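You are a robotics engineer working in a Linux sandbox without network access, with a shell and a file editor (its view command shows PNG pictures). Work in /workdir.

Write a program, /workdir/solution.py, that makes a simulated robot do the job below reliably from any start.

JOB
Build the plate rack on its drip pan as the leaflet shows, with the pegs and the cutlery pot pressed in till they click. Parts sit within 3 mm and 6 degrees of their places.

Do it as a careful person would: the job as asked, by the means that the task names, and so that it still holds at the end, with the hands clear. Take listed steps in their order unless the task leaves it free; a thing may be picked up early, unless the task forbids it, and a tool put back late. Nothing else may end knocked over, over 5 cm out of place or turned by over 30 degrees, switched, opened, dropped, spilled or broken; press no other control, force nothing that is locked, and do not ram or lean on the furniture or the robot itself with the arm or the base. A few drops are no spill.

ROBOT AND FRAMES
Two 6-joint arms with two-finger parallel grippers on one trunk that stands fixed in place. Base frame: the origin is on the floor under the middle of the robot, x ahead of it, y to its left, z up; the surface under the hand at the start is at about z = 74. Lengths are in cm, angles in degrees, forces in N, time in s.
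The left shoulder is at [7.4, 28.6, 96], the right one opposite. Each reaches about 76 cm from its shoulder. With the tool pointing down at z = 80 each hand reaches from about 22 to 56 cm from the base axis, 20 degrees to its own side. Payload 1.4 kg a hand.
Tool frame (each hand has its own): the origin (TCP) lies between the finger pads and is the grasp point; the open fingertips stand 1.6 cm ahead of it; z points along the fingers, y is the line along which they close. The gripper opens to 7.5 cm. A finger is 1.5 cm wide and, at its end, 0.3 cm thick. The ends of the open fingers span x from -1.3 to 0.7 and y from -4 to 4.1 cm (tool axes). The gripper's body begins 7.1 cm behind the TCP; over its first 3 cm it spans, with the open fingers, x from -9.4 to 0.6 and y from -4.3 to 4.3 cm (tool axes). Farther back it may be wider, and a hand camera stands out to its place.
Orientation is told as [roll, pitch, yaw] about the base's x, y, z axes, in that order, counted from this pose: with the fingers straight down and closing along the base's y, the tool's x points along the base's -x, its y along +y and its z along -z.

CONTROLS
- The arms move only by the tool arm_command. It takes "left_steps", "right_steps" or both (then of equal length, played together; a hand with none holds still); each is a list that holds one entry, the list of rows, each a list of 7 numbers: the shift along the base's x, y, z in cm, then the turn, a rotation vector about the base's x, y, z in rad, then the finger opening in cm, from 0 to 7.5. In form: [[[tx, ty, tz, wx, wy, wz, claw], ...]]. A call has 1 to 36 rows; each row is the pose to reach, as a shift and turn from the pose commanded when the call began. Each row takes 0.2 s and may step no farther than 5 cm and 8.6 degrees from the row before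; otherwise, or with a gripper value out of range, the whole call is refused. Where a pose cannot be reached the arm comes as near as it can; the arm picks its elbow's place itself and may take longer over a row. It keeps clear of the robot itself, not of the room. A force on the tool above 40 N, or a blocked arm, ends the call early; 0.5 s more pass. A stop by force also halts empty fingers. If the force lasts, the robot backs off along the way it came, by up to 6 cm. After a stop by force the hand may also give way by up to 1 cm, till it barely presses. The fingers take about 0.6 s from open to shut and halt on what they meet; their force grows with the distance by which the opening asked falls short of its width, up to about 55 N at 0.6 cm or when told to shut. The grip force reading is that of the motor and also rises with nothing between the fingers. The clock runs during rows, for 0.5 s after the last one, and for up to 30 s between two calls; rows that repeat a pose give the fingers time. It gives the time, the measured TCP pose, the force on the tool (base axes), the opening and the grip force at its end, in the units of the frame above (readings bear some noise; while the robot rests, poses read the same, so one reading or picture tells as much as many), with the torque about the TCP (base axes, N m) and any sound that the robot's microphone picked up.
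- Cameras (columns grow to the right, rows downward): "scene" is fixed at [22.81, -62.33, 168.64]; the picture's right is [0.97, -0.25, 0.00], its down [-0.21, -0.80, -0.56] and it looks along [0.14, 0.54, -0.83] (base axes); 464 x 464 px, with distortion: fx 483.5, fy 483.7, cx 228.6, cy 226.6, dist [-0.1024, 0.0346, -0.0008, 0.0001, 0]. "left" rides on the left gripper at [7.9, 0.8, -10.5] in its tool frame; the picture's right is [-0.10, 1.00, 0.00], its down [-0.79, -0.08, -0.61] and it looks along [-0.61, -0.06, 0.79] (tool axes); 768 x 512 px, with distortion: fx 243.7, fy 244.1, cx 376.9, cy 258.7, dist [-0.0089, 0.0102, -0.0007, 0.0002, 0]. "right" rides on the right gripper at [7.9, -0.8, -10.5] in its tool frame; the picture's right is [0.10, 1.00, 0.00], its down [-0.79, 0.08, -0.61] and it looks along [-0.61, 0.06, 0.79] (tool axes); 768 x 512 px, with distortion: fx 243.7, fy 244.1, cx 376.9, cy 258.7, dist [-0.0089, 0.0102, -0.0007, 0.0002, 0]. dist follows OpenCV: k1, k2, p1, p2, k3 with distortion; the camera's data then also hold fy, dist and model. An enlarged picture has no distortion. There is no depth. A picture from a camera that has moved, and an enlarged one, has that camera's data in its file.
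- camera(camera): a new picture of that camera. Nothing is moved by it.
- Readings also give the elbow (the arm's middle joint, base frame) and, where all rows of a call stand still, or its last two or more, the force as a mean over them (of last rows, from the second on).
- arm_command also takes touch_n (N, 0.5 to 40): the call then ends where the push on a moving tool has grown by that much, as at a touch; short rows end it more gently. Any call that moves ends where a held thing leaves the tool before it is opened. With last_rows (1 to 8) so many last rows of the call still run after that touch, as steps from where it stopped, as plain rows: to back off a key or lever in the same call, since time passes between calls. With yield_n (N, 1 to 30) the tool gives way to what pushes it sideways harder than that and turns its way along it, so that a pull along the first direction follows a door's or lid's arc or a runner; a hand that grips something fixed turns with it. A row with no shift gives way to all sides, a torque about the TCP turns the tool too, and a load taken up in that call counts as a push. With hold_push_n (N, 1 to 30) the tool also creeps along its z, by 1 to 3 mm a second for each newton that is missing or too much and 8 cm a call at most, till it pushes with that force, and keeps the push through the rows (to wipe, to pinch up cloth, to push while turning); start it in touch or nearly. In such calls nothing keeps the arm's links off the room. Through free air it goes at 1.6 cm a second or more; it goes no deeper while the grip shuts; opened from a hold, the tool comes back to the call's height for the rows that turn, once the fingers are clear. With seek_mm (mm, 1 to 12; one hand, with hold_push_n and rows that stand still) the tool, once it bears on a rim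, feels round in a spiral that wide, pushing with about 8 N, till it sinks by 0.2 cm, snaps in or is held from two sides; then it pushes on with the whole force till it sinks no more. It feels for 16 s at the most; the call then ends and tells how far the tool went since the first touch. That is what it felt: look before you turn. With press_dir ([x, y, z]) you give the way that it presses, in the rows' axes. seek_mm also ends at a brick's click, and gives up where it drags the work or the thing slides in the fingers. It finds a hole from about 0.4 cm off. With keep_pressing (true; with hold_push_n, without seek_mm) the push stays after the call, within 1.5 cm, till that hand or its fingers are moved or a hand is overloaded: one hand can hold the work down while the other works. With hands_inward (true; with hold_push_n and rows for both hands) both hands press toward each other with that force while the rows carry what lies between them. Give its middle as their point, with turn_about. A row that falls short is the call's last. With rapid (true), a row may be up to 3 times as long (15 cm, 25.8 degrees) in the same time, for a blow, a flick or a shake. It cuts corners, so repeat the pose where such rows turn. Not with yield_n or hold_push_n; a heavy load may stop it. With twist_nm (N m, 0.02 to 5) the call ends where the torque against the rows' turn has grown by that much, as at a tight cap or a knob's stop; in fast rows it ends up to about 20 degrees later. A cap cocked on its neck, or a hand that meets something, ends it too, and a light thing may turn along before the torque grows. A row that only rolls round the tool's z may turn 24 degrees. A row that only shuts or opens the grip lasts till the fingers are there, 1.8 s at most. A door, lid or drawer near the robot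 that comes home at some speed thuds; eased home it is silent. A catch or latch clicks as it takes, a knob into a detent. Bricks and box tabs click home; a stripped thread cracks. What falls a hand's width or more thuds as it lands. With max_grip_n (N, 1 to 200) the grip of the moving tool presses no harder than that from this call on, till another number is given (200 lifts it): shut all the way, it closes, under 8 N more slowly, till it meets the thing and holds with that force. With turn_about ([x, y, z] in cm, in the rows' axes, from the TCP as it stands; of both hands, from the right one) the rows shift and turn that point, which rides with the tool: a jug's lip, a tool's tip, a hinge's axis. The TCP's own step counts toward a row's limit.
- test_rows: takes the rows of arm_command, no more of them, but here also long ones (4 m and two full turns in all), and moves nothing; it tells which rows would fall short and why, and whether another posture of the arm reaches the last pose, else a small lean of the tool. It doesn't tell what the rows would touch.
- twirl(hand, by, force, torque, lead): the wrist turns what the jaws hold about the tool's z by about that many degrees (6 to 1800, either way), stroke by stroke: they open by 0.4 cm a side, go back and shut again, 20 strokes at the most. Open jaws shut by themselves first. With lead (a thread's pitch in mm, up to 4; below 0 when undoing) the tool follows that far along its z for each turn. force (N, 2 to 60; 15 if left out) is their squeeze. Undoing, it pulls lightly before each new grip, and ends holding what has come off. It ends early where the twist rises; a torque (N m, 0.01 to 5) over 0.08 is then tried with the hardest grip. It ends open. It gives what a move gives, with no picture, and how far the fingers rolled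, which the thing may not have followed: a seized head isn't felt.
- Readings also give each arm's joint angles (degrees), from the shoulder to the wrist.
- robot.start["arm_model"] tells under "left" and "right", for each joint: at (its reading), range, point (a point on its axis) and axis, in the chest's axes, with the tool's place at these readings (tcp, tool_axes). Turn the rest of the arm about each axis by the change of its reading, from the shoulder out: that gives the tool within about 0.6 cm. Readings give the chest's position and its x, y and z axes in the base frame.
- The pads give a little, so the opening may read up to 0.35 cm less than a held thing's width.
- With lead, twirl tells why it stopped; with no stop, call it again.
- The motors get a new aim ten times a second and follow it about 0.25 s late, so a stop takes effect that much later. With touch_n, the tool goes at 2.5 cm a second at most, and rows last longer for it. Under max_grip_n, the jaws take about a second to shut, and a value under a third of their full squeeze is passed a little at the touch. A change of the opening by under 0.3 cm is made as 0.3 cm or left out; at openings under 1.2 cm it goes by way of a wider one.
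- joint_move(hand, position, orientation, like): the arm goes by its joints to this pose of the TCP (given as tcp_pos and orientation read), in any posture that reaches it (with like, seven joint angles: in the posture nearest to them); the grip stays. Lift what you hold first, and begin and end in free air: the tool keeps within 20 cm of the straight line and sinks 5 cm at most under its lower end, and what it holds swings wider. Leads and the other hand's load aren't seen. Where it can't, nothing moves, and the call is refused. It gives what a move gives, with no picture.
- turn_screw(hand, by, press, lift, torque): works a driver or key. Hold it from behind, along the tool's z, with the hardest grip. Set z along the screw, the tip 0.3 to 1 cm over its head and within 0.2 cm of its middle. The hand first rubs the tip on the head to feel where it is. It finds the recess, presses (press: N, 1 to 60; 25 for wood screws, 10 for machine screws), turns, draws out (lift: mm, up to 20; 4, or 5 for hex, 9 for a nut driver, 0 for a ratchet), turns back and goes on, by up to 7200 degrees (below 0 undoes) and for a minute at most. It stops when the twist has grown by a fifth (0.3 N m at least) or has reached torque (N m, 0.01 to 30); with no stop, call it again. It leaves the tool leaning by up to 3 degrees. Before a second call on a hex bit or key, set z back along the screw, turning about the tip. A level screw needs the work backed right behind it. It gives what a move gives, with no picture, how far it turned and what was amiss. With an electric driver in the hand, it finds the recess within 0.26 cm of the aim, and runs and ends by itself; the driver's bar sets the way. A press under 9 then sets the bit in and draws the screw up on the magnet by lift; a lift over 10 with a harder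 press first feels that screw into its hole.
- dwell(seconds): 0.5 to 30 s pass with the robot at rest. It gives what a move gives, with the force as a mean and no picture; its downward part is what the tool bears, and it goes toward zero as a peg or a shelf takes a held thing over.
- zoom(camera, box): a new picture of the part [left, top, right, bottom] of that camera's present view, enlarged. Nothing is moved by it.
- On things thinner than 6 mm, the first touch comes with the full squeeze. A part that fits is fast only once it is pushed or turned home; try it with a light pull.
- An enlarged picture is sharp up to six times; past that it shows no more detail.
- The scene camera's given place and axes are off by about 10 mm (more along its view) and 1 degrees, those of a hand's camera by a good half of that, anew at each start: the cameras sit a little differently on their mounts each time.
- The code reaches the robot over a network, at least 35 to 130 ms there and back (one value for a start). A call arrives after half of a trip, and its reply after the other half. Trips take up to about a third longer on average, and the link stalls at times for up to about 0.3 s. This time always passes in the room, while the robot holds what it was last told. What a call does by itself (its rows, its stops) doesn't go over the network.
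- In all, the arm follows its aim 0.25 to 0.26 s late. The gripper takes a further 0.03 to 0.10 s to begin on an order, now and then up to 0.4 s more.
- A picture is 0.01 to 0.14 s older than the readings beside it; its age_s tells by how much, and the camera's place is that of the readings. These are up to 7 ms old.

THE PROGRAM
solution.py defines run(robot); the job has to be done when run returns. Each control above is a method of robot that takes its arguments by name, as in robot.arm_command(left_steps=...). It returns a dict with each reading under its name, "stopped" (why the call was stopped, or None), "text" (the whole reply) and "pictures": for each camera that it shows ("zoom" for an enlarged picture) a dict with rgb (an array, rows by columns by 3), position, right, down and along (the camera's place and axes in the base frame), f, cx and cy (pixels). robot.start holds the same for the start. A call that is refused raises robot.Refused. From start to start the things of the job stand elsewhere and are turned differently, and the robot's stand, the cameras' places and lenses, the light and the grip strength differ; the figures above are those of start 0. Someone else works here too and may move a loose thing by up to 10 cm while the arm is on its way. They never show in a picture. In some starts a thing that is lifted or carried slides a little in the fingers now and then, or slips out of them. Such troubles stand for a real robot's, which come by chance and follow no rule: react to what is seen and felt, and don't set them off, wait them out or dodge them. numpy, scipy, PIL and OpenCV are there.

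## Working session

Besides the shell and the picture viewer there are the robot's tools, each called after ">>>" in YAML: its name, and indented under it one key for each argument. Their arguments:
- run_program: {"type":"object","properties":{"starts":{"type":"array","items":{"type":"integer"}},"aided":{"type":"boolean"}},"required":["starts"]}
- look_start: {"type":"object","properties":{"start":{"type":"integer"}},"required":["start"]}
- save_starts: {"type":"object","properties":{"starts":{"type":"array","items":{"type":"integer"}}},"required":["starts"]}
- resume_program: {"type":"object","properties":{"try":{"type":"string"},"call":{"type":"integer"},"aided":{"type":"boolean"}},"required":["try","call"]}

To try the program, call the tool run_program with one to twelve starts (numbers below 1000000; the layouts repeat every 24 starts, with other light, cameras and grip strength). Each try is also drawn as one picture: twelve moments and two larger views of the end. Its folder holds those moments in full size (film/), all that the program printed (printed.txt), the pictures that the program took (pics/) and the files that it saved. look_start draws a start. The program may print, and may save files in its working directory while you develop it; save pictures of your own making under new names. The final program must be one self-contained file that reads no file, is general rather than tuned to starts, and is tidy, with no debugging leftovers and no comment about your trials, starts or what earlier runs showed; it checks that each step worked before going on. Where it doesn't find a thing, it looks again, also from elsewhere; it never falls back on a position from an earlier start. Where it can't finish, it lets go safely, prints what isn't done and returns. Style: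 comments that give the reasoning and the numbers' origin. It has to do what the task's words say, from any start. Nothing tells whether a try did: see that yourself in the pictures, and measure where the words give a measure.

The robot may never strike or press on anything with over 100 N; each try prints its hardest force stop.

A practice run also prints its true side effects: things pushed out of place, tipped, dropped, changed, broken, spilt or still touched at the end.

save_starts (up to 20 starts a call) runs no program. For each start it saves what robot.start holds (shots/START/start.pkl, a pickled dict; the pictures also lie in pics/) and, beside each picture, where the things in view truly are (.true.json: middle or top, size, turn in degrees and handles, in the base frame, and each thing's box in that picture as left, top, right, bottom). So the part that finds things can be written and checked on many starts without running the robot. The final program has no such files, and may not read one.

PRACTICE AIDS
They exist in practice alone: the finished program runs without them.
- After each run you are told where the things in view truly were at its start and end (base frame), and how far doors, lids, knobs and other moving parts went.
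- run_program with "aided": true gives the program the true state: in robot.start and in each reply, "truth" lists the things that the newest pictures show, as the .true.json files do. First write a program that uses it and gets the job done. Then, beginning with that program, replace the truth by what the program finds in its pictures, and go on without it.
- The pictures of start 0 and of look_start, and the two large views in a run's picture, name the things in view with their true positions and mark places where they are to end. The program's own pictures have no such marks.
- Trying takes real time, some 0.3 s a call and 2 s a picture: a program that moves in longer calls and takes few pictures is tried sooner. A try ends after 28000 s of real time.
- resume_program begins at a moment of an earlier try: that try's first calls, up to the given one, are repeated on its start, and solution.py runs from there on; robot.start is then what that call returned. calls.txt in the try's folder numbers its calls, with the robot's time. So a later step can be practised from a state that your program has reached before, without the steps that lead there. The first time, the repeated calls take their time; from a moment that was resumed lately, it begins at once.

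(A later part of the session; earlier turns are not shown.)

```bash
cd /workdir && ls -la . src dev && wc -l src/*.py && cat src/a_geom.py src/b_kin.py
```

```text
.:
total 40
drwxr-xr-x  9 agent agent 4096 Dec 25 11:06 .
drwxr-xr-x 22 root  root  4096 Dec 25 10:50 ..
drwxr-xr-x  4 agent agent 4096 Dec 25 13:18 dev
drwxr-xr-x  2 agent agent 4096 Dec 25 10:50 pics
drwxr-xr-x 31 agent agent 4096 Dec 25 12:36 runs
drwxr-xr-x 14 agent agent 4096 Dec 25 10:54 shots
-rw-r--r--  1 agent agent 1102 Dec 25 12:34 solution.py
drwxr-xr-x  2 agent agent 4096 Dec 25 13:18 src
drwxr-xr-x  3 agent agent 4096 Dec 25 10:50 start0
drwxr-xr-x  3 agent agent 4096 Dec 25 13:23 tmp

dev:
total 68
drwxr-xr-x 4 agent agent 4096 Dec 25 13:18 .
drwxr-xr-x 9 agent agent 4096 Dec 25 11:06 ..
drwxr-xr-x 2 agent agent 4096 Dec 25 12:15 __pycache__
-rw-r--r-- 1 agent agent  871 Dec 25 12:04 calls.py
-rw-r--r-- 1 agent agent 1056 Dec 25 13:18 crop.py
-rw-r--r-- 1 agent agent  990 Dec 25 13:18 dbg.py
-rw-r--r-- 1 agent agent 3684 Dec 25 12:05 exp_build1.py
-rw-r--r-- 1 agent agent 3252 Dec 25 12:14 exp_press1.py
-rw-r--r-- 1 agent agent 1102 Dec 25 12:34 exp_survey.py
-rw-r--r-- 1 agent agent 2360 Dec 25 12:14 harness.py
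-rw-r--r-- 1 agent agent 3460 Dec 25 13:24 layouts.py
-rw-r--r-- 1 agent agent  261 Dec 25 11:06 lib.py
-rw-r--r-- 1 agent agent 1012 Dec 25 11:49 mont.py
drwxr-xr-x 3 agent agent 4096 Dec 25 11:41 old
-rw-r--r-- 1 agent agent 1638 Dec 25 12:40 scan.py
-rw-r--r-- 1 agent agent  440 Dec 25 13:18 surv.py
-rw-r--r-- 1 agent agent 1141 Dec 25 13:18 t_find.py

src:
total 124
drwxr-xr-x 2 agent agent  4096 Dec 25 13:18 .
drwxr-xr-x 9 agent agent  4096 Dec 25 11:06 ..
-rw-r--r-- 1 agent agent  3169 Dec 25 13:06 a_geom.py
-rw-r--r-- 1 agent agent  4949 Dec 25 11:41 b_kin.py
-rw-r--r-- 1 agent agent 11823 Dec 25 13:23 c_shapes.py
-rw-r--r-- 1 agent agent 10191 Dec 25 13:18 d_view.py
-rw-r--r-- 1 agent agent  8438 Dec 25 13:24 e_world.py
-rw-r--r-- 1 agent agent  8822 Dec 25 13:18 f_arm.py
-rw-r--r-- 1 agent agent  4623 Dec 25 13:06 g_plan.py
-rw-r--r-- 1 agent agent  7040 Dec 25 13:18 h_grasp.py
-rw-r--r-- 1 agent agent  9335 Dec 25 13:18 i_find.py
-rw-r--r-- 1 agent agent  9008 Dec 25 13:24 j_job.py
-rw-r--r-- 1 agent agent 14264 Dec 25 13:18 k_rack.py
  104 src/a_geom.py
   87 src/b_kin.py
  213 src/c_shapes.py
  172 src/d_view.py
  169 src/e_world.py
  181 src/f_arm.py
   88 src/g_plan.py
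  127 src/h_grasp.py
  171 src/i_find.py
  173 src/j_job.py
  281 src/k_rack.py
 1766 total
import itertools
import math

import cv2
import numpy as np
from scipy import ndimage
from scipy.linalg import block_diag
from scipy.sparse.csgraph import dijkstra
from scipy.spatial.distance import cdist
from scipy.spatial.transform import Rotation

# ---------------------------------------------------------------------------------------------
# Poses are 4 x 4 matrices (cm). A step is a shift and a rotation vector (rad), six numbers.
# ---------------------------------------------------------------------------------------------

UP = np.array([0.0, 0.0, 1.0])
FINGERS_DOWN = np.diag([-1.0, 1.0, -1.0])  # the tool's axes at orientation [0, 0, 0]


def pose(position=(0, 0, 0), rotation=None):
    out = np.eye(4)
    out[:3, 3] = position
    if rotation is not None:
        out[:3, :3] = rotation
    return out


def turn(vector):
    return cv2.Rodrigues(np.array(vector, float))[0]


def yawed(degrees):
    return turn([0, 0, math.radians(degrees)])


def yaw_of(vector):
    return math.degrees(math.atan2(vector[1], vector[0]))


def wrap(degrees, period=360):
    return (degrees + period / 2) % period - period / 2


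def norm(vector):
    return np.linalg.norm(vector, axis=-1)


def unit(vector):
    return vector / (norm(vector)[..., None] + 1e-12)


def angle_between(a, b):
    return math.degrees(math.atan2(norm(np.cross(a, b)), np.dot(a, b)))


def inv(frame):
    return pose(-frame[:3, :3].T @ frame[:3, 3], frame[:3, :3].T)


def apply(frame, points):
    return np.asarray(points, float) @ frame[:3, :3].T + frame[:3, 3]


def raised(frame, height):
    return pose(height * UP) @ frame


def nudged(frame, step):
    """The frame shifted and turned about its own origin, in its parent's axes."""
    return pose(frame[:3, 3] + step[:3], turn(step[3:]) @ frame[:3, :3])


def gap(frame, start):
    """The step that nudged() needs to get from start to frame."""
    return np.r_[frame[:3, 3] - start[:3, 3], Rotation.from_matrix(frame[:3, :3] @ start[:3, :3].T).as_rotvec()]


def aligned(frame, axis, direction):
    """The frame turned the shortest way till its axis number `axis` has this direction."""
    pivot = unit(np.cross(frame[:3, axis], direction))
    return nudged(frame, np.r_[0, 0, 0, pivot * math.radians(angle_between(frame[:3, axis], direction))])


def carried(lever):
    """The matrix that takes a small step of a rigid body at one point to the point `lever` away."""
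    out = np.eye(6)
    out[:3, 3:] = np.cross(np.eye(3), lever).T
    return out


def in_axes(frame):
    """The matrix that takes a step from the frame's axes to its parent's."""
    return block_diag(frame[:3, :3], frame[:3, :3])


def spread(shift, degrees):
    """Covariance of a step from its standard deviations, one for all axes or one for each."""
    return np.diag(np.r_[np.broadcast_to(shift, 3), np.radians(np.broadcast_to(degrees, 3))] ** 2)


def tool_pose(position, heading, lean):
    """Fingers closing level, the camera looking toward `heading`, and the fingers swung from
    straight down toward that heading by `lean` (degrees)."""
    return pose(position, yawed(heading) @ turn([0, -math.radians(lean), 0]) @ FINGERS_DOWN)


# ---------------------------------------------------------------------------------------------
# Arm kinematics
# ---------------------------------------------------------------------------------------------

class Linkage:
    """One arm in closed form, sized from robot.start["arm_model"]. Its methods also take stacks.

    Joint vectors (rad) are alike for both arms: azimuth, shoulder, elbow, wrist pitch, wrist
    swing and roll, the last two being zero with the camera on the robot's side of the hand."""

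    def __init__(self, model, chest):
        point = np.array(model["point"]) + chest
        axis = np.array(model["axis"])
        tcp, tool_z = np.array(model["tcp"]) + chest, -axis[6] * np.sign(axis[6][2])
        self.base = np.r_[point[0][:2], point[1][2]]
        self.offset = norm(point[1] - self.base)
        self.upper, self.fore = norm(point[3] - point[1]), norm(point[4] - point[3])
        wrist = point[5] + axis[5] * ((point[4] - point[5]) @ axis[5])
        self.neck = norm(wrist - point[4])
        self.length = (tcp - wrist) @ tool_z
        self.crank = norm(tcp - wrist - self.length * tool_z)
        self.kink = math.radians(model["at"][3] - angle_between(point[3] - point[1], point[4] - point[3]))
        self.limits = np.radians(np.delete(model["range"], 2, axis=0))
        self.limits[0] = np.sort(self.limits[0] * axis[0][2])
        self.limits[2, 0] = max(self.limits[2, 0], self.kink + 0.15)  # a straight elbow is no use
        self.limits[4] -= math.pi / 2

    def chain(self, q):
        """The tool's pose, and a point on and the direction of each joint's axis."""
        q = np.moveaxis(q, -1, 0)[..., None]
        out = np.cos(q[0]) * [1, 0, 0] + np.sin(q[0]) * [0, 1, 0]
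        side = np.cos(q[0]) * [0, 1, 0] - np.sin(q[0]) * [1, 0, 0]

        def along(angle):
            return out * np.sin(angle) + UP * np.cos(angle)

        shoulder = self.base + self.offset * out
        elbow = shoulder + self.upper * along(q[1])
        pitch = elbow + self.fore * along(q[1] + q[2] - self.kink)
        neck, hinge = along(q[1] + q[2] + q[3]), along(q[1] + q[2] + q[3] - math.pi / 2)
        wrist = pitch + self.neck * neck
        z = neck * np.cos(q[4]) + side * np.sin(q[4])
        unrolled = side * np.cos(q[4]) - neck * np.sin(q[4])
        x = -hinge * np.cos(q[5]) + unrolled * np.sin(q[5])
        y = unrolled * np.cos(q[5]) + hinge * np.sin(q[5])
        tool = np.tile(np.eye(4), z.shape[:-1] + (1, 1))
        tool[..., :3, :] = np.stack([x, y, z, wrist + self.length * z + self.crank * x], -1)
        return (tool, np.stack([self.base + 0 * z, shoulder, elbow, pitch, wrist, wrist], -2),
                np.stack([UP + 0 * z, side, side, side, hinge, z], -2))

    def joints(self, tool):
        """The joint vector with the elbow up that gives this pose; the elbow is straight if none does."""
        x, y, z, tcp = np.moveaxis(tool[..., :3, :], -1, 0)
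        wrist = tcp - self.length * z - self.crank * x - self.base
        out = unit(wrist * [1, 1, 0])
        neck = np.arctan2((z * out).sum(-1), z[..., 2]) % math.tau
        swing = np.arcsin(np.clip(out[..., 0] * z[..., 1] - out[..., 1] * z[..., 0], -1, 1))
        far = norm(wrist[..., :2]) - self.offset - self.neck * np.sin(neck)
        high = wrist[..., 2] - self.neck * np.cos(neck)
        bend = np.arccos(np.clip((far ** 2 + high ** 2 - self.upper ** 2 - self.fore ** 2)
                                 / (2 * self.upper * self.fore), -1, 1))
        shoulder = np.arctan2(far, high) - np.arctan2(self.fore * np.sin(bend), self.upper + self.fore * np.cos(bend))
        hinge = UP * np.sin(neck)[..., None] - out * np.cos(neck)[..., None]
        roll = np.arctan2((y * hinge).sum(-1), -(x * hinge).sum(-1))
        elbow = bend + self.kink
        return np.stack([np.arctan2(out[..., 1], out[..., 0]), shoulder, elbow, neck - shoulder - elbow, swing, roll], -1)

    def slack(self, q):
        """Degrees to the nearest joint limit."""
        return np.degrees(np.minimum(q - self.limits[:, 0], self.limits[:, 1] - q).min(-1))

    def jacobian(self, q):
        """The tool's step for a turn of each joint."""
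        tool, points, axes = self.chain(q)
        return np.c_[np.cross(axes, tool[:3, 3] - points), axes].T

    def weight_torques(self, q):
        """N m on each joint, from rough masses (kg): only their run over the postures matters."""
        tool, points, axes = self.chain(q)
        roll_axis = points[..., 5, :] + 5.5 * tool[..., :3, 2]
        loads = [(1.0, points[..., 1:3, :].mean(-2), 1), (0.5, points[..., 2, :], 1),
                 (0.7, points[..., 2:4, :].mean(-2), 2), (0.35, points[..., 3, :], 2), (0.5, points[..., 4, :], 3),
                 (0.95, roll_axis + 0.6 * tool[..., :3, 0], 5)]
        return sum((np.cross(at[..., None, :] - points, -0.0981 * mass * UP) * axes).sum(-1) * (np.arange(6) <= last)
                   for mass, at, last in loads)
```

```bash
cd /workdir && cat src/c_shapes.py src/d_view.py
```

```text
# ---------------------------------------------------------------------------------------------
# The kit. Sizes (cm) are measured on enlarged hand-camera pictures. A part's frame has z up as
# the part sits in the rack, x along its length, and its origin in the face that it rests on.
# ---------------------------------------------------------------------------------------------

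TABLE_Z = 74.0
BOARD = np.array([25.9, 31.9, 0.8])      # the board that the pegs stand on
PAN_HALF, PAN_RIM, PAN_FLOOR, PAN_CORNER = np.array([15.83, 11.13]), 1.37, 0.4, 1.6
LUG_HEIGHT = 0.4                         # of the pockets that take the feet
FOOT = np.array([18.9, 2.32, 2.2])
PIN_X, PIN_RADIUS, PIN_HEIGHT = (-6.8, 0.0, 6.8), 0.4, 1.5
RAIL = np.array([28.0, 2.8, 1.78])
PIN_HOLE_X, PEG_HOLE_X, HOLE_RADIUS, POT_HOLE_RADIUS = 12.0, (-7.5, -2.5, 2.5, 7.5), 0.48, 0.8
PEG_RADIUS, CAP_RADIUS, CAP_HEIGHT, TENON_RADIUS, TENON = 0.65, 0.83, 1.1, 0.4, 1.2
CHAMFER = 0.15                           # on the ends of pins and tenons
PEG_HEIGHT = {"long peg": 10.5, "short peg": 6.4}
POT_RADIUS, POT_HEIGHT, POT_WALL, STUB_RADIUS = 2.9, 8.4, 0.2, 0.73
COLLAR_RADIUS, COLLAR_TOP = 0.99, 2.12
RING_AT, RING_RADIUS, RING_TOP = (0.0, -10.0), 2.3, 2.2
STAND_SLOTS = ([("long peg", (x, y)) for y in (12.5, 6.25) for x in (-9, -3, 3, 9)]
               + [("short peg", (x, 0)) for x in (-9, -3, 3)])


def stroke(points, outward, shade=0, mark=0, spacing=0.4):
    """Outline rows along a run of points: point, tangent, outward direction, shade and mark.

    shade is +1 where the inside is darker, -1 where it is lighter and 0 where that is open.
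    mark is 1 on the features that tell a part from its neighbours and from shadows."""
    points = np.asarray(points, float)
    run = np.r_[0, np.cumsum(norm(np.diff(points, axis=0)))]
    count = max(2, round(run[-1] / spacing))
    at = (np.arange(count) + 0.5) * run[-1] / count
    piece = np.searchsorted(run, at) - 1
    tangent = unit(np.diff(points, axis=0))[piece]
    outward = np.cross(tangent, UP) if outward is None else np.tile(outward, (count, 1))
    return np.c_[points[piece] + tangent * (at - run[piece])[:, None], tangent, outward, np.tile([shade, mark], (count, 1))]


def circle(x, y, z, radius, shade=0, mark=1):
    angle = np.linspace(0, math.tau, max(14, int(radius * 16)), endpoint=False)
    outward = np.c_[np.cos(angle), np.sin(angle), 0 * angle]
    return np.c_[[x, y, z] + radius * outward, np.cross(UP, outward), outward, np.tile([shade, mark], (len(angle), 1))]


class Shape:
    """Boxes (middle, size), upright rods (x, y, bottom, top, radius) and lines that show on them."""

    def __init__(self, boxes=(), rods=(), lines=(), plain=()):
        self.boxes, self.rods, self.lines, self.plain = list(boxes), list(rods), list(lines), list(plain)
        solids = [(*middle, *np.divide(size, 2), 0) for middle, size in self.boxes + self.plain]
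        solids += [(x, y, (low + high) / 2, r, r, (high - low) / 2, 1) for x, y, low, high, r in self.rods]
        solids = np.reshape(solids, (-1, 7))
        self.middles, self.halves, self.round = solids[:, :3], solids[:, 3:6], solids[:, 6] > 0
        self.low, self.high = (self.middles - self.halves).min(0), (self.middles + self.halves).max(0)

    def bearing(self, other, x, y, z):
        """This shape with another one, made of rods and lines, standing on it."""
        rods = [np.add(rod, (x, y, z, z, 0)) for rod in other.rods]
        lines = [rows + np.r_[x, y, z, np.zeros(8)] for rows in other.lines]
        return Shape(self.boxes, self.rods + rods, self.lines + lines, self.plain)

    def outline(self, eye):
        """The rows of all edges that face the eye."""
        rows = list(self.lines)
        for middle, half in zip(self.middles[:len(self.boxes)], self.halves):
            for axis, a, b in ((0, 1, 2), (1, 2, 0), (2, 0, 1)):
                for sa, sb in itertools.product((-1, 1), repeat=2):
                    if half[axis] > 0.5 and (sa * (eye - middle)[a] > half[a] or sb * (eye - middle)[b] > half[b]):
                        corner, run = np.zeros(3), np.zeros(3)
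                        corner[[a, b]], run[axis] = (sa, sb), half[axis] - 0.1
                        rows.append(stroke([middle + corner * half - run, middle + corner * half + run], corner))
        for x, y, low, high, radius in self.rods:
            toward = math.atan2(eye[1] - y, eye[0] - x)
            aside = math.acos(radius / max(radius, math.hypot(eye[0] - x, eye[1] - y)))
            for angle in (toward - aside, toward + aside) if high - low > 0.5 else ():
                outward = np.array([math.cos(angle), math.sin(angle), 0])
                ends = [[x, y, low + 0.15], [x, y, high - 0.15]] + radius * outward
                rows.append(stroke(ends, outward, mark=high - low < 2, spacing=min(0.4, (high - low) / 6)))
        return np.vstack(rows)

    def hides(self, points, eye, shrink=0.06):
        """Which of the points lie behind one of the solids, shrunk a little, as seen from the eye."""
        start, ray, half = points[:, None] - self.middles, (eye - points)[:, None] + 1e-9, self.halves - shrink
        near, far = (-half - start) / ray, (half - start) / ray
        enter, leave = np.minimum(near, far).max(-1), np.maximum(near, far).min(-1)
        closest = -(start * ray)[..., :2].sum(-1) / (ray ** 2)[..., :2].sum(-1)
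        closest = np.clip(closest, np.maximum(enter, 0), leave)
        through = ~self.round | (norm((start + closest[..., None] * ray)[..., :2]) < half[:, 0])
        return ((enter < leave) & (leave > 0) & (enter < 1) & through).any(1)

    def distance(self, points):
        off = np.abs(points[:, None] - self.middles)
        off[:, self.round, :2] = norm(off[:, self.round, :2])[..., None] * [1, 0]
        off -= self.halves
        return (norm(np.maximum(off, 0)) + np.minimum(off.max(-1), 0)).min(-1)

    def balls(self):
        """Rows of x, y, z and radius along each solid's longest axis, as thick as the solid."""
        rows = []
        for middle, half in zip(self.middles, self.halves):
            radius = np.sort(half)[1]
            run = np.eye(3)[half.argmax()] * (half.max() - 0.6 * radius)
            count = int(2 * half.max() / max(radius, 0.6)) + 1 if half.min() > 0.2 else 0
            rows.append(np.linspace((*(middle - run), radius), (*(middle + run), radius), count))
        return np.vstack(rows)


class Balls:
    """A solid made of balls, given as rows of x, y, z and radius."""

    def __init__(self, rows):
        self.middles, self.radii = rows[:, :3], rows[:, 3]
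        self.low, self.high = self.middles.min(0), self.middles.max(0)

    def hides(self, points, eye):
        ray = unit(eye - points)
        along = (self.middles @ ray.T).T - (points * ray).sum(1, keepdims=True)
        return ((along > 0) & (cdist(points, self.middles, "sqeuclidean") - along ** 2 < self.radii ** 2)).any(1)

    def distance(self, points):
        return (cdist(points, self.middles) - self.radii).min(1)


def block(size):
    return (0, 0, size[2] / 2), size


def pan_shape():
    angle = np.linspace(0, math.tau, 32, endpoint=False) + math.pi / 32
    way = np.c_[np.cos(angle), np.sin(angle)]
    rim = np.c_[(PAN_HALF - PAN_CORNER) * np.sign(way) + PAN_CORNER * way, np.full(32, PAN_RIM)]
    walls = [block([*2 * PAN_HALF, PAN_FLOOR])]
    for sign in (-1, 1):
        walls.append(((sign * (PAN_HALF[0] - 0.3), 0, 0.65), (0.5, 2 * PAN_HALF[1] - 1, 1.3)))
        walls.append(((0, sign * (PAN_HALF[1] - 0.3), 0.65), (2 * PAN_HALF[0] - 1, 0.5, 1.3)))
    return Shape(lines=[stroke(np.r_[rim, rim[:1]], None, shade=-1, mark=1)], plain=walls)


def rail_shape(last_radius):
    holes = [(x, HOLE_RADIUS) for x in (-PIN_HOLE_X, PIN_HOLE_X) + PEG_HOLE_X[:3]] + [(PEG_HOLE_X[3], last_radius)]
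    return Shape([block(RAIL)], lines=[circle(x, 0, RAIL[2], radius, shade=1) for x, radius in holes])


def peg_shape(height, cap):
    rods = [(0, 0, -TENON, 0, TENON_RADIUS), (0, 0, 0, height - cap, PEG_RADIUS)]
    lines = [circle(0, 0, -TENON + CHAMFER, TENON_RADIUS), circle(0, 0, 0, PEG_RADIUS)]
    if cap:
        rods.append((0, 0, height - cap, height, CAP_RADIUS))
        lines.append(circle(0, 0, height - cap, CAP_RADIUS))
    return Shape(rods=rods, lines=lines + [circle(0, 0, height, CAP_RADIUS if cap else PEG_RADIUS)])


def pot_shape():
    bevel = 0.33
    return Shape(rods=[(0, 0, -TENON, 0, STUB_RADIUS), (0, 0, 0, bevel, POT_RADIUS - POT_WALL), (0, 0, bevel, POT_HEIGHT, POT_RADIUS)],
                 lines=[circle(0, 0, -TENON + 0.08, STUB_RADIUS), circle(0, 0, 0, STUB_RADIUS),
                        circle(0, 0, 0, POT_RADIUS - POT_WALL, mark=0), circle(0, 0, bevel, POT_RADIUS, mark=0),
                        circle(0, 0, POT_HEIGHT, POT_RADIUS, mark=0), circle(0, 0, POT_HEIGHT, POT_RADIUS - POT_WALL, shade=1)])


def stand_shape(slots):
    """The peg board with its collars, the pot's ring, and pegs in the given slots."""
    shape = Shape([block(BOARD)],
                  [(x, y, BOARD[2], COLLAR_TOP, COLLAR_RADIUS) for _, (x, y) in STAND_SLOTS]
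                  + [(*RING_AT, BOARD[2], RING_TOP, RING_RADIUS)],
                  [circle(x, y, z, radius, shade) for _, (x, y) in STAND_SLOTS for z, radius, shade in (
                      (BOARD[2], COLLAR_RADIUS, 1), (COLLAR_TOP, COLLAR_RADIUS, 0), (COLLAR_TOP, HOLE_RADIUS, 1))]
                  + [circle(*RING_AT, RING_TOP, RING_RADIUS)])
    for kind, (x, y) in slots:
        shape = shape.bearing(SHAPES[kind], x, y, COLLAR_TOP)
    return shape


SHAPES = {
    "pan": pan_shape(),
    "foot": Shape([block(FOOT)], [(x, 0, FOOT[2], FOOT[2] + PIN_HEIGHT - CHAMFER, PIN_RADIUS) for x in PIN_X],
                  [circle(x, 0, FOOT[2] + z, PIN_RADIUS) for x in PIN_X for z in (0, PIN_HEIGHT - CHAMFER)]),
    "plain rail": rail_shape(HOLE_RADIUS),
    "green rail": rail_shape(POT_HOLE_RADIUS),
    "long peg": peg_shape(PEG_HEIGHT["long peg"], 0),
    "short peg": peg_shape(PEG_HEIGHT["short peg"], CAP_HEIGHT),
    "pot": pot_shape(),
}
SHAPES["stand"] = stand_shape(STAND_SLOTS)

# A finger's silhouette as the hand camera sees it (tool axes, y from the finger's inner face):
# down the back edge, across the tip and up the outer front edge.
FINGER = np.array([(-3.1, 0, -2.1), (-0.64, 0, 1.21), (0.6, 0, 1.21), (0.6, 0.25, 1.21), (0.6, 0.47, 0),
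                   (0.6, 0.75, -1.5), (0.6, 1.59, -3.5)])


def finger_outline(opening):
    sides = [(FINGER + [0, opening / 2, 0]) * [1, sign, 1] for sign in (-1, 1)]
    return np.vstack([stroke(side[part], np.multiply(outward, [1, sign, 1]), shade=1, mark=1, spacing=0.2)
                      for side, sign in zip(sides, (-1, 1))
                      for part, outward in ((slice(0, 3), (0, -1, 0)), (slice(2, 4), (0, 0, 1)), (slice(3, 7), (0, 1, 0)))])


def hand_balls(opening):
    """The hand as rows of x, y, z and radius in the tool's frame. A finger is a wedge that widens
    toward -x; behind the palm come the motor, the camera's bracket and the camera."""
    finger = np.vstack([
        np.linspace((0.45, 0.15, 1.4, 0.2), (0.2, 0.4, -1.5, 0.4), 5),
        np.linspace((0.0, 0.6, -2.6, 0.6), (-0.6, 1.25, -5.8, 1.25), 3),
        np.linspace((-0.4, 0.15, 1.4, 0.2), (-3.0, 0.4, -1.5, 0.45), 6),
        np.linspace((-4.0, 0.6, -2.8, 0.65), (-8.4, 1.2, -6.0, 1.25), 4),
        [(-1.4, 0.4, -1.4, 0.45), (-2.0, 0.8, -3.4, 0.8), (-3.6, 1.25, -5.6, 1.25)]]) + [0, opening / 2, 0, 0]
    palm = [(x, y, -8.0, 1.35) for x in (-8.4, -5.8, -3.2, -0.7) for y in (-3.2, -1.1, 1.1, 3.2)]
    return np.vstack([finger, finger * [1, -1, 1, 1], palm,
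                      np.linspace((-4.4, 0, -11.5, 3.1), (-4.4, 0, -17.5, 3.3), 3),
                      np.linspace((0.0, 0, -11.5, 1.1), (6.0, 0, -11.5, 1.1), 4), [(8.5, 0, -11.3, 2.4)]])


# ---------------------------------------------------------------------------------------------
# Pictures, and fitting outlines to their edges
# ---------------------------------------------------------------------------------------------

EDGE_BINS = 8          # directions that edges are sorted into
EDGE_WORTH = 40        # the errors along an outline are alike, so it counts as this many points at most
DICE = np.random.default_rng(0)


def camera_pose(picture):
    axes = np.column_stack([picture["right"], picture["down"], picture["along"]])
    return pose(picture["position"], Rotation.from_matrix(axes).as_matrix())


def edge_bins(normals):
    return np.round(np.arctan2(normals[:, 1], normals[:, 0]) * EDGE_BINS / math.pi).astype(int) % EDGE_BINS


class Fit:
    """How a part lies in a picture: the step from where it was expected, that step's covariance,
    how well each outline point met an edge (0 to 1), and which of the points are marks."""

    def __init__(self, step, cov, met, marked):
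        self.step, self.cov, self.met, self.marked = step, cov, met, marked
        self.support, self.score = met.mean(), met @ (1 + marked)
        self.marks = met[marked].mean() if marked.sum() > 8 else self.support


class View:
    """An enlarged (hence undistorted) picture and the pose `eye` of the camera that took it."""

    def __init__(self, picture, eye):
        self.rgb, self.eye = np.ascontiguousarray(picture["rgb"], np.uint8), eye
        self.f, self.centre = float(picture["f"]), np.array([picture["cx"], picture["cy"]], float) - 0.33
        self.size = np.array(self.rgb.shape[1::-1])
        # Hue counts more than lightness, because shadows draw edges in lightness alone.
        lab = cv2.cvtColor(self.rgb.astype(np.float32) / 255, cv2.COLOR_RGB2Lab) * np.float32([1, 1.5, 1.5])
        self.lab = cv2.GaussianBlur(lab, (0, 0), 0.9)
        grain = max(0.1, float(np.median(norm(self.lab[::4, 2::4] - self.lab[::4, :-2:4]))) / 2)
        self.faint = 2.5 * grain + 0.3  # the contrast at which an edge counts half
        self.covered = np.zeros(self.rgb.shape[:2], np.uint8)
        self.maps, self.arm, self.q = {}, None, None

    def pixels(self, local):
        """Where points given in the camera's frame show."""
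        return self.centre + self.f * local[..., :2] / np.maximum(local[..., 2:], 0.1)

    def project(self, points):
        return self.pixels(apply(inv(self.eye), points))

    def on_level(self, pixels, z):
        """The points at height z that show at these pixels."""
        flat = (np.asarray(pixels, float) - self.centre) / self.f
        ray = np.concatenate([flat, np.ones_like(flat[..., :1])], -1) @ self.eye[:3, :3].T
        return self.eye[:3, 3] + ray * ((z - self.eye[2, 3]) / np.minimum(ray[..., 2:], -1e-3))

    def cover_gripper(self, mount, opening, margin):
        """Mask the fingers and the palm; mount is the camera's pose in the tool's frame."""
        finger = np.r_[FINGER, [(0.6, 2.7, -6.3), (0.6, 0, -6.3), (-7, 0, -4.3)]] + [0, opening / 2, 0]
        palm = [(0.8, y, z) for y in (-5, 5) for z in (-5.3, -9)]
        self.covered[:] = 0
        for part in (finger, finger * [1, -1, 1], palm):
            corners = apply(inv(mount), part)
            corners = np.concatenate([corners + [dx, dy, 0] for dx in (-margin, margin) for dy in (-margin, margin)])
            cv2.fillConvexPoly(self.covered, cv2.convexHull(self.pixels(corners).astype(np.int32)), 1)

    def shows(self, pixels, margin=3):
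        inside = ((pixels >= margin) & (pixels < self.size - 1 - margin)).all(-1)
        at = np.where(inside[..., None], pixels, 0).astype(int)
        return inside & (self.covered[at[..., 1], at[..., 0]] == 0)

    def sample(self, pixels, image):
        flat = pixels.reshape(len(pixels), -1, 2).astype(np.float32)
        values = cv2.remap(image, flat, None, cv2.INTER_LINEAR, borderMode=cv2.BORDER_REPLICATE)
        return values.reshape(pixels.shape[:-1] + values.shape[2:])

    def lay_out(self, rows, frame):
        """For outline rows of a part at this pose: their pixels, outward normals, pixels per cm,
        and the pixels' shift with a step of the part."""
        seen = inv(self.eye) @ frame
        local = apply(seen, rows[:, :3])
        at, depth = self.pixels(local), np.maximum(local[:, 2:], 0.1)
        normal = unit(self.pixels(local + 0.01 * rows[:, 3:6] @ seen[:3, :3].T) - at)[:, ::-1] * [1, -1]
        outward = self.pixels(local + 0.01 * rows[:, 6:9] @ seen[:3, :3].T) - at
        normal *= np.where((normal * outward).sum(1) < 0, -1, 1)[:, None]
        shift = (self.eye[:3, :2].T - (local[:, :2] / depth)[..., None] * self.eye[:3, 2]) * (self.f / depth)[..., None]
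        lever = rows[:, :3] @ frame[:3, :3].T
        return at, normal, self.f / depth[:, 0], np.concatenate([shift, np.cross(lever[:, None], shift)], -1)

    def edge_maps(self, reach):
        """At half size, for each direction: how good an edge there is within `reach` pixels."""
        if not self.maps:
            small = cv2.resize(self.lab, None, fx=0.5, fy=0.5, interpolation=cv2.INTER_AREA)
            gx, gy = cv2.Sobel(small, -1, 1, 0, scale=1 / 12), cv2.Sobel(small, -1, 0, 1, scale=1 / 12)
            xx, xy, yy = (gx * gx).sum(2), (gx * gy).sum(2), (gy * gy).sum(2)
            angles = np.arange(EDGE_BINS) * math.pi / EDGE_BINS
            across = np.sqrt(np.abs([c * c * xx + 2 * c * s * xy + s * s * yy
                                     for c, s in zip(np.cos(angles).tolist(), np.sin(angles).tolist())]))
            contrast = np.maximum(0, across - 1.5 * np.roll(across, EDGE_BINS // 2, 0))
            self.maps[0] = contrast / (contrast + self.faint) * (self.covered[::2, ::2] == 0)
        if reach not in self.maps:
            disc = cv2.getStructuringElement(cv2.MORPH_ELLIPSE, (2 * (reach // 3) + 1,) * 2)
            self.maps[reach] = np.array([cv2.GaussianBlur(cv2.dilate(layer, disc), (0, 0), reach / 5)
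                                         for layer in self.maps[0]])
        return self.maps[reach]

    def search(self, rows, frame, prior):
        """The step, drawn from the prior covariance, that lays the outline best on the edges.
        Many are tried on blurred edges, then the best are varied on ever sharper ones."""
        rows = rows[::len(rows) // 160 + 1]
        at, normal, _, shift = self.lay_out(rows, frame)
        stiffness, root = np.einsum("nij,nik->jk", shift, shift) / len(rows), np.linalg.cholesky(prior)
        widths = np.sqrt(np.abs(np.linalg.eigvalsh(root.T @ stiffness @ root)))
        if widths.max() < 1.5:
            return np.zeros(6)
        bins = edge_bins(normal)
        reach = next((r for r in (2, 4, 8) if np.maximum(1, 3 * widths / r).prod() < 3000), 16)
        count = int(min(6000, 100 + 2 * np.maximum(1, 3 * widths / reach).prod()))
        steps, weights = 1.3 * DICE.standard_normal((count, 6)) @ root.T, 1 + rows[:, 10]
        steps[0] = 0
        while True:
            maps = self.edge_maps(reach)
            x, y = ((at[:, k] + steps @ shift[:, k].T + 0.5).clip(0, self.size[k] - 1).astype(int) // 2 for k in (0, 1))
            score = maps[bins, y, x] @ weights / weights.sum()
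            score -= 0.002 * (np.linalg.solve(root, steps.T) ** 2).sum(0)
            best = steps[np.argsort(-score)[:30]]
            if reach == 1:
                return best[0]
            reach //= 2
            near = np.linalg.cholesky(np.linalg.inv(np.linalg.inv(prior) + stiffness / (0.7 * reach) ** 2))
            steps = np.r_[best, np.repeat(best, 30, 0) + DICE.standard_normal((900, 6)) @ near.T]

    def edges_near(self, at, normal, shade, reach):
        """The offsets along the normals and the strengths (0 to 1) of the three best edges near each point."""
        offsets = np.arange(-reach - 2, reach + 3)
        across = at[:, None] + offsets[:, None] * normal[:, None]
        aside = np.array([-1.2, 0, 1.2])[:, None] * (normal[:, ::-1] * [1, -1])[:, None]
        profile = self.sample(across[:, :, None] + aside[:, None], self.lab).mean(2)
        slope = (profile[:, 2:] - profile[:, :-2]) / 2
        contrast = np.where(shade[:, None] == 0, norm(slope), np.maximum(1e-3, slope[..., 0] * shade[:, None]))
        before, middle, after = contrast[:, :-2], contrast[:, 1:-1], contrast[:, 2:]
        peak = middle / (middle + self.faint) * ((middle > before) & (middle >= after) & self.shows(across[:, 2:-2]))
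        exact = offsets[2:-2] + 0.5 * (after - before) / np.maximum(2 * middle - before - after, 1e-6)
        best = np.argsort(-peak, axis=1)[:, :3]
        peak = np.take_along_axis(peak, best, 1)
        return np.take_along_axis(exact, best, 1) * (peak > 0), peak * (peak > 0.3)

    def fit(self, outline, frame, prior):
        """Fit a part that is expected at `frame`; outline(frame) gives its visible rows."""
        rows = outline(frame)
        if len(rows) < 15:
            return None
        step, doubt = self.search(rows, frame, prior), np.linalg.inv(prior)
        for reach in (6, 3):
            rows = outline(nudged(frame, step))
            if len(rows) < 15:
                return None
            at, normal, scale, shift = self.lay_out(rows, nudged(frame, step))
            slope = np.einsum("ni,nij->nj", normal, shift)
            noise = np.hypot(0.5, 0.02 * scale)  # half a pixel, and 0.2 mm for the shapes' bevels
            offsets, strengths = self.edges_near(at, normal, rows[:, 9], round(reach * np.median(noise)) + 1)
            share, start = min(1.0, EDGE_WORTH / len(rows)), step
            for blur in np.geomspace(reach / 2, 1, 5):
                miss = (offsets - (slope @ (step - start))[:, None]) / (blur * noise[:, None])
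                weight = strengths ** 2 * np.exp(-0.5 * miss ** 2)
                weight *= share / (weight.sum(1, keepdims=True) + 0.05)
                scaled = slope / (blur * noise[:, None])
                cov = np.linalg.inv(doubt + scaled.T @ (scaled * weight.sum(1)[:, None]))
                step = step + cov @ (scaled.T @ (weight * miss).sum(1) - doubt @ step)
        return Fit(step, cov, (strengths * np.exp(-0.5 * (miss / 1.5) ** 2)).max(1), rows[:, 10] > 0)
```

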